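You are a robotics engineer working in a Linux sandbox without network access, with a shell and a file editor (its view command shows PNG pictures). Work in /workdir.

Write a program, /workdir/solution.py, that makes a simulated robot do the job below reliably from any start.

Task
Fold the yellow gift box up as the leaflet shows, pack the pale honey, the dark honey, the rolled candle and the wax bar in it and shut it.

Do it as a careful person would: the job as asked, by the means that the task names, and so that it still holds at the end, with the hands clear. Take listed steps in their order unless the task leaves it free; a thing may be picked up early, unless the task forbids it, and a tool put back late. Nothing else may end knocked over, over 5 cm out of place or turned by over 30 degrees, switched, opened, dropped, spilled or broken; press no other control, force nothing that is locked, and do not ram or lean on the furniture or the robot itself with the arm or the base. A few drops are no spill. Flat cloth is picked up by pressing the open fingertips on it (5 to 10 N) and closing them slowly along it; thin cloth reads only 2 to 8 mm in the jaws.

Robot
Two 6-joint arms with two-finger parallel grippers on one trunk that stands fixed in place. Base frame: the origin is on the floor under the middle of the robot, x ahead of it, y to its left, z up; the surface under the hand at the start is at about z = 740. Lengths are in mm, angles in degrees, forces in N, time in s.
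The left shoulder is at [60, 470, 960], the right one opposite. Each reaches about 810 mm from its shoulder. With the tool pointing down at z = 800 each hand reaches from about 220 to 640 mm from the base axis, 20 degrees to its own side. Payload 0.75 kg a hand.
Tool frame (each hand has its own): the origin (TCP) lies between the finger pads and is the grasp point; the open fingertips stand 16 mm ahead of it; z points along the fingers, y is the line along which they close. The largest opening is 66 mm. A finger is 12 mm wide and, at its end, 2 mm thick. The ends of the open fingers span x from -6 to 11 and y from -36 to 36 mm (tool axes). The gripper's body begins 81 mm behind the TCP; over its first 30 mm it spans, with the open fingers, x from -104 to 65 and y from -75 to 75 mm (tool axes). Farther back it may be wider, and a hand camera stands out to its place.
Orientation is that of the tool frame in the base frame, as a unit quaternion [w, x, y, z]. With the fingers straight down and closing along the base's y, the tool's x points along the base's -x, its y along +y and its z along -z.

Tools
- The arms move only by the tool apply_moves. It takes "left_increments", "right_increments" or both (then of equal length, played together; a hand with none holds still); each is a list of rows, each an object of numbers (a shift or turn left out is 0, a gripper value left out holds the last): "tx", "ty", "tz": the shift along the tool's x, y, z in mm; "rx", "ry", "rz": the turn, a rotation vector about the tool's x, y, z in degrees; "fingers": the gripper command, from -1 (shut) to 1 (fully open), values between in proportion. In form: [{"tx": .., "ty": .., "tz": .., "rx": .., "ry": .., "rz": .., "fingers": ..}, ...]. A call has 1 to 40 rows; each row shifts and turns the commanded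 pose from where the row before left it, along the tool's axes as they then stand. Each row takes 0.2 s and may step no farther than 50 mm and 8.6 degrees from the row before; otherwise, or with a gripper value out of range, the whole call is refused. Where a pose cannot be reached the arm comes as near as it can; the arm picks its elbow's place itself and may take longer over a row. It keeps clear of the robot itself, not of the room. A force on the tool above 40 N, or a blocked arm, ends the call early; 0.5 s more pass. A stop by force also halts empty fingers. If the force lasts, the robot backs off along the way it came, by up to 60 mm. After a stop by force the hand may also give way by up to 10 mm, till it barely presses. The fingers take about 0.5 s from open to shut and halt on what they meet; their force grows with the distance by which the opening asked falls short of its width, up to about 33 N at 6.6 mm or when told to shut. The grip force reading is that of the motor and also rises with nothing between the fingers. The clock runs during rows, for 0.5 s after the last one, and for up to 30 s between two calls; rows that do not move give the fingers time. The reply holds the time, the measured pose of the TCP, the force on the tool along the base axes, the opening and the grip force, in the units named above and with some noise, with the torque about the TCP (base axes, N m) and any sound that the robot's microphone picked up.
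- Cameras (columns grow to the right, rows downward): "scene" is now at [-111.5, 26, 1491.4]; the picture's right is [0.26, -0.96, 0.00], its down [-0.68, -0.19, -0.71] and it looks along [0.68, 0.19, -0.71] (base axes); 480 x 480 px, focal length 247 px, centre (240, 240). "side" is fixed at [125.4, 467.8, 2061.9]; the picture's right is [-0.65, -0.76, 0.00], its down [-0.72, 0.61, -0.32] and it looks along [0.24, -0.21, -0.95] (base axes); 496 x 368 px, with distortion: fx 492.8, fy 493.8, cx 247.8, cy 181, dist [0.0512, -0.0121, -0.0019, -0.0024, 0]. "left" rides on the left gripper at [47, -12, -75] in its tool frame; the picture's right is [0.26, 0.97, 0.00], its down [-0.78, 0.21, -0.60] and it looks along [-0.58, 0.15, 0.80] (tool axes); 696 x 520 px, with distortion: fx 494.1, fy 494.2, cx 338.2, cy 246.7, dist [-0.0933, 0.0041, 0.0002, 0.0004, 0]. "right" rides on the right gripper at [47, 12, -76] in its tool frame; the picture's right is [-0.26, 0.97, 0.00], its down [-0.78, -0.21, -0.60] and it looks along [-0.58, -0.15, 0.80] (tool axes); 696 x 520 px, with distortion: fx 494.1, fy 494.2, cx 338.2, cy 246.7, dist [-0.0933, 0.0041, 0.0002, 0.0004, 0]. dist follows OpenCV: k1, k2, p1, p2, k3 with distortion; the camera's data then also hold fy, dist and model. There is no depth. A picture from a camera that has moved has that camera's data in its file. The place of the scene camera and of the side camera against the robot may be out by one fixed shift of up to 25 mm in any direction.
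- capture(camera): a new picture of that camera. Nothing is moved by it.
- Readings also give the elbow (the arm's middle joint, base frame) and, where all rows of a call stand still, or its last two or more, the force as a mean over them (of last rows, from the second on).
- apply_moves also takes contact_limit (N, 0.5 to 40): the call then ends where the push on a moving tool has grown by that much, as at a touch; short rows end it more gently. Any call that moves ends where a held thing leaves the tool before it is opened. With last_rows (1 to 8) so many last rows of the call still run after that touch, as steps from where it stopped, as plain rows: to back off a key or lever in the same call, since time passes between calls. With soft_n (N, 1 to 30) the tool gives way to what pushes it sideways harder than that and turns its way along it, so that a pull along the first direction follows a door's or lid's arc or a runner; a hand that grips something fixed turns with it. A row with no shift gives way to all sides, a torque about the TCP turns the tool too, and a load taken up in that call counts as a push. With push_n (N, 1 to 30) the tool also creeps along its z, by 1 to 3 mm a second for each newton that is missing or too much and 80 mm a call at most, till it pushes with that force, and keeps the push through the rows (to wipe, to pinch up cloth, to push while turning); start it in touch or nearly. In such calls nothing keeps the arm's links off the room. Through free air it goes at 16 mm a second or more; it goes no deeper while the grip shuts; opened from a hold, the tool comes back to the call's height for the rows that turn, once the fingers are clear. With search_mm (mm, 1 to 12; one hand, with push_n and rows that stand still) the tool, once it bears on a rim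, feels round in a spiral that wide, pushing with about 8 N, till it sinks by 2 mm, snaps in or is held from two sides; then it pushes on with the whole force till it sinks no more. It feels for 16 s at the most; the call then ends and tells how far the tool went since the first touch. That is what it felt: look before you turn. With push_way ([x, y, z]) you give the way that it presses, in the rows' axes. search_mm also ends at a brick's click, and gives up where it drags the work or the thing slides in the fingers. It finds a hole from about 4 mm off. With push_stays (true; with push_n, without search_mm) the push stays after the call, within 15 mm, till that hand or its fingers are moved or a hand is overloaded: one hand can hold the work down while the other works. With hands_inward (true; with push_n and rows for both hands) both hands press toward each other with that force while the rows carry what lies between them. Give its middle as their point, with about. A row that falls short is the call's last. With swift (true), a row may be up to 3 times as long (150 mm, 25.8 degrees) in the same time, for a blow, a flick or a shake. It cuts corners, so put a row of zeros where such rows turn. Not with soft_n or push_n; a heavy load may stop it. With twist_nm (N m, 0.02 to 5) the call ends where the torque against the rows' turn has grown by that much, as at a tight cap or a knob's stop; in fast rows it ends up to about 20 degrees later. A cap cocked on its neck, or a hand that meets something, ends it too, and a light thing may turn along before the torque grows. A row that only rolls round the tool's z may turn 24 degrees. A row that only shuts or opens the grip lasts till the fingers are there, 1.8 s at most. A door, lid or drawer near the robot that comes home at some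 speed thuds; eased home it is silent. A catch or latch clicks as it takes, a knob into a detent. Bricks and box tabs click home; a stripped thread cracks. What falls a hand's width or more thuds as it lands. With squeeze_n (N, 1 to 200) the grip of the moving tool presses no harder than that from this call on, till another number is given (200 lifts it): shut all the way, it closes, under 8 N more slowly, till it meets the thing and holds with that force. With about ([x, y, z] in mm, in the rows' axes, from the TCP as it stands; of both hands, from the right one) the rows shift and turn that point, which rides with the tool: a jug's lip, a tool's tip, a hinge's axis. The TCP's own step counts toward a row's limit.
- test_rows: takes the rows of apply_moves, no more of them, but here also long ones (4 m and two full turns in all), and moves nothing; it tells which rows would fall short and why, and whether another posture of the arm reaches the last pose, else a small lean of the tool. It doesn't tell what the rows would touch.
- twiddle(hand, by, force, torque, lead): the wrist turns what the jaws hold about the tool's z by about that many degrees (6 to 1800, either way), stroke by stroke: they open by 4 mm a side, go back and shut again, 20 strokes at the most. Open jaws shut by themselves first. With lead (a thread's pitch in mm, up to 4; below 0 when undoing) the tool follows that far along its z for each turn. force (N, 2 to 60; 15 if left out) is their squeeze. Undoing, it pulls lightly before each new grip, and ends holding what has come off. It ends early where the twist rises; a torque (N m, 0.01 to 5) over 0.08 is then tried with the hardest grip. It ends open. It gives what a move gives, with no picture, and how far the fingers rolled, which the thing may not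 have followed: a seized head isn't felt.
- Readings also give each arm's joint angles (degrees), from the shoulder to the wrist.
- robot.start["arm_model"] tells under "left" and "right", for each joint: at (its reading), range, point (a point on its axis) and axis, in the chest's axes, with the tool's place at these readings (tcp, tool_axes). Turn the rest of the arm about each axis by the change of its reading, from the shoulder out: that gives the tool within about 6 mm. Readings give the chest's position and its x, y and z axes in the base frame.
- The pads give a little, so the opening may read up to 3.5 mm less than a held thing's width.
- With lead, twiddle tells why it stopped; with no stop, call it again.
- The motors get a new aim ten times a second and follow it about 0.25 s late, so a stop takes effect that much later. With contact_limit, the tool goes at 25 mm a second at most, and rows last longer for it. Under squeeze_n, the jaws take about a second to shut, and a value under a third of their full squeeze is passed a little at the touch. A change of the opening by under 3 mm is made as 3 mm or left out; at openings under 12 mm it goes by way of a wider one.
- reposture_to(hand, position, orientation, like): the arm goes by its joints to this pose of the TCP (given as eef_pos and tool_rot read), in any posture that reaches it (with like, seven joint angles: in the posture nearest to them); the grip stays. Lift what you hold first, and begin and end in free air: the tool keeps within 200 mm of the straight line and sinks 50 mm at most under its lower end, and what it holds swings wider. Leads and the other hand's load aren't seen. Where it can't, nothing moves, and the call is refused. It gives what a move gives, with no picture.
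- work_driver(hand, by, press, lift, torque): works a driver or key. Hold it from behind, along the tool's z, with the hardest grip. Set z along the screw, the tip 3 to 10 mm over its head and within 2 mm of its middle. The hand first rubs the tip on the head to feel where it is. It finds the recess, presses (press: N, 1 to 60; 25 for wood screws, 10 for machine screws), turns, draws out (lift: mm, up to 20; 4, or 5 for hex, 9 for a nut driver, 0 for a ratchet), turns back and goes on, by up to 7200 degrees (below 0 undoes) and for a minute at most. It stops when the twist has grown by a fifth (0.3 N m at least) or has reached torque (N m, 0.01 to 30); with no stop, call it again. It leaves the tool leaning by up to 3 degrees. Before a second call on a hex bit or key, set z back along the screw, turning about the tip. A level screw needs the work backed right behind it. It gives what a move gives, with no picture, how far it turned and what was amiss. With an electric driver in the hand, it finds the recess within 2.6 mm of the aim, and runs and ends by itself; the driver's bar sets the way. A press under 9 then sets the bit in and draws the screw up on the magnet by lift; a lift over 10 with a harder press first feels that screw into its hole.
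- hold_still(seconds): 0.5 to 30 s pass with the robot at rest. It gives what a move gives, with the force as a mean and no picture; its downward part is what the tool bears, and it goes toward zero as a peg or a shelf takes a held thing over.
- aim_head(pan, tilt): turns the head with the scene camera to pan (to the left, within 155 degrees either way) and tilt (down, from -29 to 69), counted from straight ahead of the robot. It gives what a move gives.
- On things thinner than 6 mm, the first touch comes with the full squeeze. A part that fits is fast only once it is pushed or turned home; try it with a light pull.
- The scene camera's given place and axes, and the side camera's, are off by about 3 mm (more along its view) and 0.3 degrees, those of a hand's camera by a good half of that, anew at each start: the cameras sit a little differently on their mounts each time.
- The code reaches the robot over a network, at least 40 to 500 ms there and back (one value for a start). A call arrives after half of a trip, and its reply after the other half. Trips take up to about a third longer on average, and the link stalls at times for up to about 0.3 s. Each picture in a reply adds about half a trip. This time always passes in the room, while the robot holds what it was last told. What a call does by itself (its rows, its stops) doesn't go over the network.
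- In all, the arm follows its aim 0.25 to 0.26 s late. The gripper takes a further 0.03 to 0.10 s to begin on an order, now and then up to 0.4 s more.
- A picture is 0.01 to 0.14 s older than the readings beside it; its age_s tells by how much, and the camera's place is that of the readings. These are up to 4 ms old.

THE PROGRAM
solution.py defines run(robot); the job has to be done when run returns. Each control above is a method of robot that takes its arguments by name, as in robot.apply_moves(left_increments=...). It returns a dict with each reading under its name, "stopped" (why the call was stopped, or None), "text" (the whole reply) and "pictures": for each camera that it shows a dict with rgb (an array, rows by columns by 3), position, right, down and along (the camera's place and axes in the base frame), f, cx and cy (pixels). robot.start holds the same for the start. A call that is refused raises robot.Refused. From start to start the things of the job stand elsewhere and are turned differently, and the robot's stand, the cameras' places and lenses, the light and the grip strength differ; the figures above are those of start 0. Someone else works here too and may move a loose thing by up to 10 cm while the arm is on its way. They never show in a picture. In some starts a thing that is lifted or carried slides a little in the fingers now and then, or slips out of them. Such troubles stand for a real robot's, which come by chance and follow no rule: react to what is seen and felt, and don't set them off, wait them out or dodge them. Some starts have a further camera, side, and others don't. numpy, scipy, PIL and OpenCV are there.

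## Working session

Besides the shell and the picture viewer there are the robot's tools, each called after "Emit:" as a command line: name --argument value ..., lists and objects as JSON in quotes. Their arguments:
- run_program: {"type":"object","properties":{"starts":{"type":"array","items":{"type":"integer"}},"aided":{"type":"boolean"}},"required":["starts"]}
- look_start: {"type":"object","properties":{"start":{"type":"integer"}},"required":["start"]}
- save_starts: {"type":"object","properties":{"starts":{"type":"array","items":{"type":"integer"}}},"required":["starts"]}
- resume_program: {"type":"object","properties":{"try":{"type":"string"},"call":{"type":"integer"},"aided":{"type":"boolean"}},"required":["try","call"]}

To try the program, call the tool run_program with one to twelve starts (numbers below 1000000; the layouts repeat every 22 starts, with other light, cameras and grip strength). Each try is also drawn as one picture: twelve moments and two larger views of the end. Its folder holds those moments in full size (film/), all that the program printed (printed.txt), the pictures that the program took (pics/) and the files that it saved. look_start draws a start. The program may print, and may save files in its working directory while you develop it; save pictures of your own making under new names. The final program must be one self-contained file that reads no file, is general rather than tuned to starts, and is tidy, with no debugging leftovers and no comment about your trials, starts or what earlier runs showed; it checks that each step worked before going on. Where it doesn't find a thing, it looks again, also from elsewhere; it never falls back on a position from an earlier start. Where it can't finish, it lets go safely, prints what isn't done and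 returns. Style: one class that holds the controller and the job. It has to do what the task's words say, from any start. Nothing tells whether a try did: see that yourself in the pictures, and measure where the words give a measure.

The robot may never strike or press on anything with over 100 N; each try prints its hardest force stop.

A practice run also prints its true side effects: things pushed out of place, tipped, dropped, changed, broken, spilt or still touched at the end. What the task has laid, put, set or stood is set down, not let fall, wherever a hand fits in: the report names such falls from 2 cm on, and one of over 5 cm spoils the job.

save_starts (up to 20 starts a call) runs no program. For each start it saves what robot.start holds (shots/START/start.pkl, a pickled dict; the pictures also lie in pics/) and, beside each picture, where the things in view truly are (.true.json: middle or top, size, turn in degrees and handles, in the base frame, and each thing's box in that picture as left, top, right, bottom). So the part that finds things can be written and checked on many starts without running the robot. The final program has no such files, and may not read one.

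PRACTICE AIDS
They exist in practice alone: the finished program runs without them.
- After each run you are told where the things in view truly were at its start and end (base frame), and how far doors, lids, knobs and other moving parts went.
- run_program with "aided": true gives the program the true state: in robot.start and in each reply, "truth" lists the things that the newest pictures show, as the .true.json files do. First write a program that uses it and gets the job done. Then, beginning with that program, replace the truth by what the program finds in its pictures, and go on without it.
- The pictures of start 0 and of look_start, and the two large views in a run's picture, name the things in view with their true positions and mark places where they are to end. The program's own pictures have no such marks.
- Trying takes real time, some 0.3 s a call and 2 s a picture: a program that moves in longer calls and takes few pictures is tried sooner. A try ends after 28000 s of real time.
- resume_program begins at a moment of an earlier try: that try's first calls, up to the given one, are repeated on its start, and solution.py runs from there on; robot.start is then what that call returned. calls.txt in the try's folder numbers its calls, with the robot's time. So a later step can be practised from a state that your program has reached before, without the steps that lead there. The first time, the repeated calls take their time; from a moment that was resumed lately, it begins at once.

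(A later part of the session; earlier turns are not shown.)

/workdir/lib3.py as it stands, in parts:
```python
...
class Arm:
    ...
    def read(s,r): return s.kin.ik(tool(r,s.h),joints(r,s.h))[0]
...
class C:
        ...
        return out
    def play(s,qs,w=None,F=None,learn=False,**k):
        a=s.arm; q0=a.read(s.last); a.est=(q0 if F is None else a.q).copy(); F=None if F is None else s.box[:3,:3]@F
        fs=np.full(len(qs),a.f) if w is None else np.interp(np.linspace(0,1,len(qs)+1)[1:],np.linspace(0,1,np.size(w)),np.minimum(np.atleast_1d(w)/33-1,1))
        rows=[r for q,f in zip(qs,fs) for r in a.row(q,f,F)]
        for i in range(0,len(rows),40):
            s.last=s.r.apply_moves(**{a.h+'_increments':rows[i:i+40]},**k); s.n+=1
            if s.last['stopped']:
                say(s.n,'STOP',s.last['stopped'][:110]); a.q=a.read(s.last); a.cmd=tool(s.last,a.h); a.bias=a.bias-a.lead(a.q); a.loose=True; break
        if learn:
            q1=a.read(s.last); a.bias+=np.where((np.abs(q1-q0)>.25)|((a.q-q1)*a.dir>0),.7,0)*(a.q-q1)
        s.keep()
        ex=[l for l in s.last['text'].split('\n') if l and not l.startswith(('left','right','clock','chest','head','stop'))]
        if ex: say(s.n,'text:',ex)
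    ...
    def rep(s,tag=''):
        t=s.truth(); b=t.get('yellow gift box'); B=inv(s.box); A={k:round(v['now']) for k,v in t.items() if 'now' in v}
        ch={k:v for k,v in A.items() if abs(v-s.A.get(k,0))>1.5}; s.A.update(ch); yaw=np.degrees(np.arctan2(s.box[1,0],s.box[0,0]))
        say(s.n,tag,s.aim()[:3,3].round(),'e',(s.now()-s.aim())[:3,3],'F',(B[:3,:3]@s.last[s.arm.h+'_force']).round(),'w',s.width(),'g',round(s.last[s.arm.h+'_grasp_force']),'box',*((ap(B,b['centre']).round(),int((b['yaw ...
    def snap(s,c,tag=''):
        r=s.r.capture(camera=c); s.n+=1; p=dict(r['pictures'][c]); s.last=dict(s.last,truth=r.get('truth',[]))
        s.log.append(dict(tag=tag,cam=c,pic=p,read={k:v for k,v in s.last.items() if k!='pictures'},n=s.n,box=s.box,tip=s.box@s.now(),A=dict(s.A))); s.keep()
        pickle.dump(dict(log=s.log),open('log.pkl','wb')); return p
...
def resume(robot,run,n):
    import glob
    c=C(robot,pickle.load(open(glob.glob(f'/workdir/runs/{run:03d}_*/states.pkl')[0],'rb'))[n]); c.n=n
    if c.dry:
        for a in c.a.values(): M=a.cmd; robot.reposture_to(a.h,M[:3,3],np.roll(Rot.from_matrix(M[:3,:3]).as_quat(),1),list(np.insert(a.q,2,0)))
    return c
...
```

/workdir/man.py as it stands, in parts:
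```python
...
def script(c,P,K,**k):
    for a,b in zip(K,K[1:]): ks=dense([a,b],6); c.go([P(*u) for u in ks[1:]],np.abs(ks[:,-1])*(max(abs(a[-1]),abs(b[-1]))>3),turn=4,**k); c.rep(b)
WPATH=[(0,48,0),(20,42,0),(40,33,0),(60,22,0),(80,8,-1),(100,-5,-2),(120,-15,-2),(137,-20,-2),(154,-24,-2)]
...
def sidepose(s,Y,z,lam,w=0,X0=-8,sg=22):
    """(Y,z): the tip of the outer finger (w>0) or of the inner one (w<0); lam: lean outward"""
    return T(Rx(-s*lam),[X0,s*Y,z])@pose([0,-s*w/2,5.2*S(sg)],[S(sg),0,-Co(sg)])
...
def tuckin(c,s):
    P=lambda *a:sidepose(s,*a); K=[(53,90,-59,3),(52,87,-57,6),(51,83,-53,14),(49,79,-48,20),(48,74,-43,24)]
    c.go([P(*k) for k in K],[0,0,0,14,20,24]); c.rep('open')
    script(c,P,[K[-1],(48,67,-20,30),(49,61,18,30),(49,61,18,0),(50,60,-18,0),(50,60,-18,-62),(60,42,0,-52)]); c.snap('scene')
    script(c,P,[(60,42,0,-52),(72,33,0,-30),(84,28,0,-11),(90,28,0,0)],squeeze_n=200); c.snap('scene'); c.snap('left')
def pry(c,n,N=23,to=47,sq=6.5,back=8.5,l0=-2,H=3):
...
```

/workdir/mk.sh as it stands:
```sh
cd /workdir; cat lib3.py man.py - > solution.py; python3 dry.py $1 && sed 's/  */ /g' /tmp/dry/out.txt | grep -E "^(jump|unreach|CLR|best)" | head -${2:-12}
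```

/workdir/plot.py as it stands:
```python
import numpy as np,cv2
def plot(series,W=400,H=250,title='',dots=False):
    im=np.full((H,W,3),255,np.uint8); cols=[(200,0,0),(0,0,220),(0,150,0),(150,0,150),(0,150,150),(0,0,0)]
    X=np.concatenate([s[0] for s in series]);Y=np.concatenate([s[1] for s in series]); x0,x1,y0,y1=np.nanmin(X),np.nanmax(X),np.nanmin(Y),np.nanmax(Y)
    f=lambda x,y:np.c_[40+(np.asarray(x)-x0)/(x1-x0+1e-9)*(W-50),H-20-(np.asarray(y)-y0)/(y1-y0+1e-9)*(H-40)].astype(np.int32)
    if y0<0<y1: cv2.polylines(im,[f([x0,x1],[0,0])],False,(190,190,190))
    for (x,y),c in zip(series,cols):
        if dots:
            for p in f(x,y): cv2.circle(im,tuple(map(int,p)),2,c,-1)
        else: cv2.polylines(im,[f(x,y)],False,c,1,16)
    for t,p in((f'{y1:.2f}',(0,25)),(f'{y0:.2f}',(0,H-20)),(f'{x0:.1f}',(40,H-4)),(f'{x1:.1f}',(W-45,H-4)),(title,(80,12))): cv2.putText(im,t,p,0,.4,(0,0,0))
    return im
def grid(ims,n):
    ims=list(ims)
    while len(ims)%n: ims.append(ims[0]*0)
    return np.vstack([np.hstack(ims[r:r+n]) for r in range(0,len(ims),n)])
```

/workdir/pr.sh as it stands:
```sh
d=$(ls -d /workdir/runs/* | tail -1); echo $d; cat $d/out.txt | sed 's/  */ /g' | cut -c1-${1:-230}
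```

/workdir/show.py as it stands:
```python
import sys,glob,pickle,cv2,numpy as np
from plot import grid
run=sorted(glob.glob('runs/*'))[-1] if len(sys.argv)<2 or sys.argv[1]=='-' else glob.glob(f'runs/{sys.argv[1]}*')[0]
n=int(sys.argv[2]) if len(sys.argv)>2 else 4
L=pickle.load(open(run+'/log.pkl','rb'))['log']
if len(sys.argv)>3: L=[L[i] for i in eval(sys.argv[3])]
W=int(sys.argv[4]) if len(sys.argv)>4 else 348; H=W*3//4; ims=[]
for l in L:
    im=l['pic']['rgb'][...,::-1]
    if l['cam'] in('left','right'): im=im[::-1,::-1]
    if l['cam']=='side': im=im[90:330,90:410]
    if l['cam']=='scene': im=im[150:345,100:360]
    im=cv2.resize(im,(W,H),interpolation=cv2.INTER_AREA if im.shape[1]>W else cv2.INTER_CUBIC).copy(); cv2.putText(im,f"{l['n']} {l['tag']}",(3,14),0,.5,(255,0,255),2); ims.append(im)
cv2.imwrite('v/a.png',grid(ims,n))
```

```bash
cd /workdir && ./pr.sh | tail -11 | head -7 | cut -c1-150; python3 - <<'E'
s=open('/workdir/lib3.py').read()
s=s.replace("        rows=[r for q,f in zip(qs,fs)","        if late: qs=list(qs)+[qs[-1]]; fs=np.r_[a.f,fs]\n        rows=[r for q,f in zip(qs,fs)").replace("def play(s,qs,w=None,F=None,learn=False,","def play(s,qs,w=None,F=None,learn=False,late=False,")
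open('/workdir/lib3.py','w').write(s)
s=open('/workdir/man.py').read()
s=s.replace("turn=4,**k); c.rep(b)","turn=4,late=True,**k); c.rep(b)")
s=s.replace("(48,67,-20,30),(49,61,18,30),(49,61,18,0),(50,60,-18,0),(50,60,-18,-62),(60,42,0,-52)]","(48,68,-20,26),(48,67,15,26),(48,67,15,0),(48,67,-28,0),(48,67,-28,-64),(48,66,12,-64),(48,65,12,-52),(56,44,0,-43)]").replace("[(60,42,0,-52),(72,33,0,-30),","[(56,44,0,-43),(70,33,0,-27),")
open('/workdir/man.py','w').write(s)
E
./mk.sh <<'E'
def job(robot):
    c=resume(robot,76,215); tuckin(c,1)
E
```

```text
214 9 [-8. 51. 94.] e [ 1.5 -1.4 0.5] F [-5. 3. 3.] w 1.8 g 33 box [-1. -2. 1.] 0 0 lwt=46 low=87 lbe=89
216 open [-8. 38. 67.] e [ 0.9 -0.5 2.1] F [ 4. -4. -2.] w 24.3 g 1 box [-1. -2. 1.] 0 0 lwt=63 low=90 lfe=90
217 (48, 67, -20, 30) [-8. 33. 64.] e [ 1.2 -0. 2.3] F [ 8. -2. -4.] w 30.4 g 0 box [-1. -2. 1.] 0 0 lwt=75 low=88
218 (49, 61, 18, 30) [-8. 35. 67.] e [ 2.7 -0.3 1.2] F [-4. -2. 5.] w 30.2 g 0 box [ 0. -3. 1.] 0 0 liw=17 lwt=85 bw=82
219 (49, 61, 18, 0) [-8. 50. 63.] e [ 2. -0.7 0.8] F [-6. -3. 3.] w 0.0 g 25 box [-1. 4. 2.] -1 0 liw=15 low=86
220 (50, 60, -18, 0) [-8. 49. 62.] e [ 1.2 -0.1 -0.1] F [-7. 2. 4.] w 0.0 g 25 box [-1. 8. 1.] -1 0 
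221 (50, 60, -18, -62) [-8. 79. 71.] e [-0.4 -0.3 0.5] F [ 7. -1. -4.] w 61.7 g 0 box [-2. 10. 1.] -1 0 liw=8 lwt=68 lfe=86 low=65 lbe=84
dry ok 15
```

Emit:
resume_program --try "076_start0" --call 216 --aided true

```text
start 0: the program ran to its end; ended at 559 s after 15 calls; force stops 0; side effects: gift left side is still touched; gift left inner is still touched; picture: runs/077_start0/film.png
truly, at the start (base frame, mm): yellow gift box middle [401.0, 294.0, 741.0], turned -104.0 degrees; pale honey middle [479.0, -148.0, 767.0], turned 146.0 degrees; yellow gift box inside top [405.0, 293.0, 743.0], turned -104.0 degrees; dark honey middle [413.0, -103.0, 767.0], turned 146.0 degrees; rolled candle middle [536.0, -65.0, 765.0], turned 146.0 degrees; wax bar middle [469.0, -20.0, 758.0], turned -124.0 degrees; yellow gift box right outer wall middle [370.0, 173.0, 741.0], turned to -0.0 degrees (shut 90.0, open 0.0); yellow gift box right front ear middle [288.0, 204.0, 741.0], turned to -0.0 degrees (shut 90.0, open 0.0); honey gift fittings board middle [474.0, -84.0, 744.0], turned 146.0 degrees; yellow gift box right wall top middle [361.0, 139.0, 741.0], turned to 0.0 degrees (shut 90.0, open 0.0); yellow gift box front wall middle [316.0, 316.0, 741.0], turned to 0.0 degrees (shut 90.0, open 0.0); yellow gift box right back ear middle [456.0, 161.0, 741.0], turned to 0.0 degrees (shut 90.0, open 0.0); yellow gift box right inner wall middle [353.0, 106.0, 741.0], turned to 0.0 degrees (shut 90.0, open 0.0); yellow gift box back wall middle [486.0, 272.0, 741.0], turned to -0.0 degrees (shut 90.0, open 0.0); yellow gift box left front ear middle [345.0, 427.0, 741.0], turned to -0.0 degrees (shut 90.0, open 0.0); yellow gift box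 left outer wall middle [432.0, 415.0, 741.0], turned to -0.0 degrees (shut 90.0, open 0.0)
truly, at the end (base frame, mm): yellow gift box middle [421.0, 388.0, 741.0], turned -99.0 degrees; pale honey middle [479.0, -148.0, 767.0], turned 146.0 degrees; yellow gift box inside top [425.0, 388.0, 743.0], turned -99.0 degrees; dark honey middle [413.0, -103.0, 767.0], turned 146.0 degrees; rolled candle middle [536.0, -65.0, 765.0], turned 146.0 degrees; wax bar middle [469.0, -20.0, 758.0], turned -124.0 degrees; yellow gift box left inner wall middle [434.0, 467.0, 775.0], turned to 83.4 degrees (shut 90.0, open 0.0); yellow gift box left wall top middle [436.0, 478.0, 805.0], turned to 83.4 degrees (shut 90.0, open 0.0); yellow gift box left outer wall middle [436.0, 481.0, 773.0], turned to 89.2 degrees (shut 90.0, open 0.0); yellow gift box left front ear middle [402.0, 483.0, 774.0], turned to 89.4 degrees (shut 90.0, open 0.0); yellow gift box left back ear middle [470.0, 472.0, 774.0], turned to 89.4 degrees (shut 90.0, open 0.0); yellow gift box front wall middle [362.0, 398.0, 773.0], turned to 84.4 degrees (shut 90.0, open 0.0); yellow gift box left lid wing middle [506.0, 481.0, 859.0], turned to 0.4 degrees (shut 90.0, open 0.0); yellow gift box back wall middle [480.0, 379.0, 773.0], turned to 84.3 degrees (shut 90.0, open 0.0); yellow gift box lid middle [489.0, 377.0, 859.0], turned to -0.2 degrees (shut 90.0, open 0.0); yellow gift box right front ear middle [372.0, 303.0, 774.0], turned to 85.0 degrees (shut 90.0, open 0.0)
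truly, parts that move: yellow gift box right outer wall turns from 90 (shut) to 0 (open) degrees: -0 at the start, -0 to 84.5 on the way, 42.6 at the end; yellow gift box right front ear turns from 90 (shut) to 0 (open) degrees: -0 at the start, -7.1 to 148.6 on the way, 85 at the end; yellow gift box right wall top turns from 90 (shut) to 0 (open) degrees: 0 at the start, 0 to 1.2 on the way, 1.1 at the end; yellow gift box front wall turns from 90 (shut) to 0 (open) degrees: 0 at the start, 0 to 90.2 on the way, 84.4 at the end; yellow gift box right back ear turns from 90 (shut) to 0 (open) degrees: 0 at the start, -7.9 to 135.6 on the way, 76.5 at the end; yellow gift box right inner wall turns from 90 (shut) to 0 (open) degrees: 0 at the start, -0.2 to 1.2 on the way, 1.1 at the end; yellow gift box back wall turns from 90 (shut) to 0 (open) degrees: -0 at the start, -0 to 92.4 on the way, 84.3 at the end; yellow gift box left front ear turns from 90 (shut) to 0 (open) degrees: -0 at the start, -0 to 149.6 on the way, 89.4 at the end
```

```bash
cd /workdir && ./pr.sh 170
```

```text
/workdir/runs/077_start0
216 open [-8. 38. 67.] e [ 0.9 -0.2 1.7] F [ 5. -3. -2.] w 24.3 g 2 box [-2. 1. 1.] 0 0 liw=25 lwt=56 low=90 lfe=90
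217 (48, 68, -20, 26) [-8. 35. 65.] e [ 0.9 -0.7 1.7] F [ 5. -3. -2.] w 27.4 g 0 box [-3. 1. 1.] 0 0 lwt=64 bw=82
218 (48, 67, 15, 26) [-8. 36. 72.] e [ 2.8 -0.1 0.4] F [-5. -3. 3.] w 27.2 g 0 box [-1. 1. 1.] 0 0 liw=23 lwt=70
219 (48, 67, 15, 0) [-8. 49. 69.] e [2.9 0. 0.5] F [-5. -3. 3.] w 0.0 g 26 box [-2. 10. 1.] -1 0 liw=21
220 (48, 67, -28, 0) [-8. 47. 69.] e [ 2.8 -0.8 0.4] F [-6. 3. 3.] w 0.0 g 26 box [-2. 10. 1.] -1 0 lwt=73 low=88
221 (48, 67, -28, -64) [-8. 75. 84.] e [ 0.2 -1.8 0.4] F [ 6. -3. -2.] w 63.7 g 0 box [-3. 10. 1.] -1 0 lwt=77 low=85
222 (48, 66, 12, -64) [-8. 80. 61.] e [ 1.2 0.7 -0. ] F [-5. -3. 4.] w 63.7 g 1 box [-2. 10. 1.] -1 0 lwt=79 lfe=88
223 (48, 65, 12, -52) [-8. 74. 61.] e [0.7 0.9 0.8] F [ 4. 2. -4.] w 52.4 g 1 box [-3. 4. 1.] -1 0 lwt=75 liw=19 low=89
224 (56, 44, 0, -43) [-8. 78. 46.] e [ 1.3 -0.3 -0.1] F [0. 1. 5.] w 42.8 g 2 box [-2. 3. 1.] 0 0 lwt=88 liw=35 bw=84
226 (70, 33, 0, -27) [-8. 84. 35.] e [ 0.1 0.5 -0.7] F [-4. -1. 6.] w 26.5 g 2 box [-3. 2. 1.] 0 0 lwt=91 liw=61
227 (84, 28, 0, -11) [-8. 90. 30.] e [ 4. -0.5 3.1] F [-5. -3. 12.] w 17.3 g 33 box [1. 2. 1.] 0 0 lwt=87 liw=78
228 (90, 28, 0, 0) [-8. 90. 30.] e [ 4.4 -0.5 3.1] F [-3. -2. 17.] w 16.6 g 33 box [1. 2. 1.] 0 0 liw=82 lwt=84
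```

```bash
cd /workdir && ./mk.sh <<'E'
def job(robot):
    c=resume(robot,77,226); P=lambda *a:sidepose(1,*a)
    script(c,P,[(70,33,0,-27),(66,18,0,-31),(74,18,2,-22),(80,20,6,-15),(85,21,6,-9),(88,21,0,-4),(90,21,0,0)]); c.snap('left')
    script(c,P,[(90,21,0,0),(90,21,-6,0),(90,21,0,0),(76,22,0,-30),(76,90,0,-30)]); c.snap('left'); c.snap('scene')
E
ls runs/077_start0; head -3 runs/077_start0/calls.txt; tail -2 runs/077_start0/calls.txt
```

```text
dry ok 13
calls.txt
film
film.png
log.pkl
out.txt
pics
printed.txt
solution.py
states.pkl
1 0.2 s capture
2 1.5 s reposture_to
3 8.4 s apply_moves
230 557.8 s capture
231 558.3 s capture
```

Emit:
resume_program --try "077_start0" --call 227 --aided true

```text
start 0: the program ran to its end; ended at 583 s after 13 calls; force stops 0; side effects: none; picture: runs/078_start0/film.png
truly, at the start (base frame, mm): yellow gift box middle [401.0, 294.0, 741.0], turned -104.0 degrees; pale honey middle [479.0, -148.0, 767.0], turned 146.0 degrees; yellow gift box inside top [405.0, 293.0, 743.0], turned -104.0 degrees; dark honey middle [413.0, -103.0, 767.0], turned 146.0 degrees; rolled candle middle [536.0, -65.0, 765.0], turned 146.0 degrees; wax bar middle [469.0, -20.0, 758.0], turned -124.0 degrees; yellow gift box right outer wall middle [370.0, 173.0, 741.0], turned to -0.0 degrees (shut 90.0, open 0.0); yellow gift box right front ear middle [288.0, 204.0, 741.0], turned to -0.0 degrees (shut 90.0, open 0.0); honey gift fittings board middle [474.0, -84.0, 744.0], turned 146.0 degrees; yellow gift box right wall top middle [361.0, 139.0, 741.0], turned to 0.0 degrees (shut 90.0, open 0.0); yellow gift box front wall middle [316.0, 316.0, 741.0], turned to 0.0 degrees (shut 90.0, open 0.0);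 yellow gift box right back ear middle [456.0, 161.0, 741.0], turned to 0.0 degrees (shut 90.0, open 0.0); yellow gift box right inner wall middle [353.0, 106.0, 741.0], turned to 0.0 degrees (shut 90.0, open 0.0); yellow gift box back wall middle [486.0, 272.0, 741.0], turned to -0.0 degrees (shut 90.0, open 0.0); yellow gift box left front ear middle [345.0, 427.0, 741.0], turned to -0.0 degrees (shut 90.0, open 0.0); yellow gift box left outer wall middle [432.0, 415.0, 741.0], turned to -0.0 degrees (shut 90.0, open 0.0)
truly, at the end (base frame, mm): yellow gift box middle [418.0, 386.0, 741.0], turned -99.0 degrees; pale honey middle [479.0, -148.0, 767.0], turned 146.0 degrees; yellow gift box inside top [422.0, 385.0, 743.0], turned -99.0 degrees; dark honey middle [413.0, -103.0, 767.0], turned 146.0 degrees; rolled candle middle [536.0, -65.0, 765.0], turned 146.0 degrees; wax bar middle [469.0, -20.0, 758.0], turned -124.0 degrees; yellow gift box left wall top middle [432.0, 475.0, 806.0], turned to 69.6 degrees (shut 90.0, open 0.0); yellow gift box left inner wall middle [431.0, 471.0, 776.0], turned to 108.9 degrees (shut 90.0, open 0.0); yellow gift box left outer wall middle [433.0, 478.0, 773.0], turned to 89.8 degrees (shut 90.0, open 0.0); yellow gift box left lid wing middle [502.0, 479.0, 859.0], turned to 0.4 degrees (shut 90.0, open 0.0); yellow gift box lid middle [486.0, 375.0, 859.0], turned to -0.1 degrees (shut 90.0, open 0.0); yellow gift box front wall middle [359.0, 396.0, 773.0], turned to 84.4 degrees (shut 90.0, open 0.0); yellow gift box back wall middle [477.0, 377.0, 773.0], turned to 84.1 degrees (shut 90.0, open 0.0); yellow gift box tuck flap middle [494.0, 374.0, 941.0], turned to 0.0 degrees (shut 90.0, open 0.0); yellow gift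 box right front ear middle [369.0, 301.0, 774.0], turned to 84.9 degrees (shut 90.0, open 0.0); yellow gift box right back ear middle [437.0, 287.0, 774.0], turned to 78.2 degrees (shut 90.0, open 0.0)
truly, parts that move: yellow gift box right outer wall turns from 90 (shut) to 0 (open) degrees: -0 at the start, -0 to -0 on the way, -0 at the end; yellow gift box right front ear turns from 90 (shut) to 0 (open) degrees: -0 at the start, -0 to 85.1 on the way, 84.9 at the end; yellow gift box right wall top turns from 90 (shut) to 0 (open) degrees: 0 at the start, 0 to 0 on the way, 0 at the end; yellow gift box front wall turns from 90 (shut) to 0 (open) degrees: 0 at the start, 0 to 84.4 on the way, 84.4 at the end; yellow gift box right back ear turns from 90 (shut) to 0 (open) degrees: 0 at the start, 0 to 78.5 on the way, 78.2 at the end; yellow gift box right inner wall turns from 90 (shut) to 0 (open) degrees: 0 at the start, 0 to 0 on the way, 0 at the end; yellow gift box back wall turns from 90 (shut) to 0 (open) degrees: -0 at the start, -0 to 84.4 on the way, 84.1 at the end; yellow gift box left front ear turns from 90 (shut) to 0 (open) degrees: -0 at the start, -0 to 90 on the way, 89.5 at the end
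```

```bash
cd /workdir && ./pr.sh 170; python3 show.py - 3 "range(len(L))" 420
```

```text
/workdir/runs/078_start0
227 (66, 18, 0, -31) [-8. 82. 20.] e [-0.1 0.1 -0.7] F [-1. 2. 5.] w 29.9 g 2 box [-3. 2. 1.] 0 0 liw=66
228 (74, 18, 2, -22) [-8. 85. 20.] e [ 1.3 0.5 -0.7] F [-6. -2. 5.] w 23.0 g 5 box [-2. 2. 1.] -1 0 liw=73
229 (80, 20, 6, -15) [-8. 88. 21.] e [ 1.2 -0.5 -0.9] F [-4. -2. 2.] w 16.4 g 7 box [-2. 0. 2.] 0 0 liw=95 lwt=76
230 (85, 21, 6, -9) [-8. 90. 22.] e [ 1. -0.9 -0.7] F [ 1. 0. -4.] w 12.6 g 17 box [-1. 0. 3.] 0 0 liw=104 lfe=90 lwt=71
231 (88, 21, 0, -4) [-8. 90. 23.] e [-0.4 0.1 -1.4] F [ 5. 1. -5.] w 8.5 g 19 box [-2. 1. 2.] 0 0 liw=106 lwt=74
232 (90, 21, 0, 0) [-8. 90. 23.] e [-0.2 -1.2 -1.3] F [ 6. 1. -5.] w 8.3 g 33 box [-2. -1. 2.] 0 0 
234 (90, 21, -6, 0) [-8. 90. 23.] e [0.5 0.1 0.2] F [ 6. 2. -3.] w 8.6 g 33 box [-1. -1. 3.] 0 1 liw=101 lwt=79
235 (90, 21, 0, 0) [-8. 90. 23.] e [ 0.6 -0.3 -1.8] F [-5. -2. 3.] w 8.3 g 33 box [-3. -0. 2.] 0 1 liw=106 lwt=74
236 (76, 22, 0, -30) [-8. 91. 24.] e [-0.8 -0.7 -0.3] F [ 5. 0. -5.] w 30.2 g 0 box [-2. 0. 1.] 0 0 liw=109 lwt=70
237 (76, 90, 0, -30) [-8. 91. 92.] e [0.2 0.6 0.6] F [ 1. -0. -7.] w 30.2 g 0 box [-2. 0. 1.] 0 0 
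```

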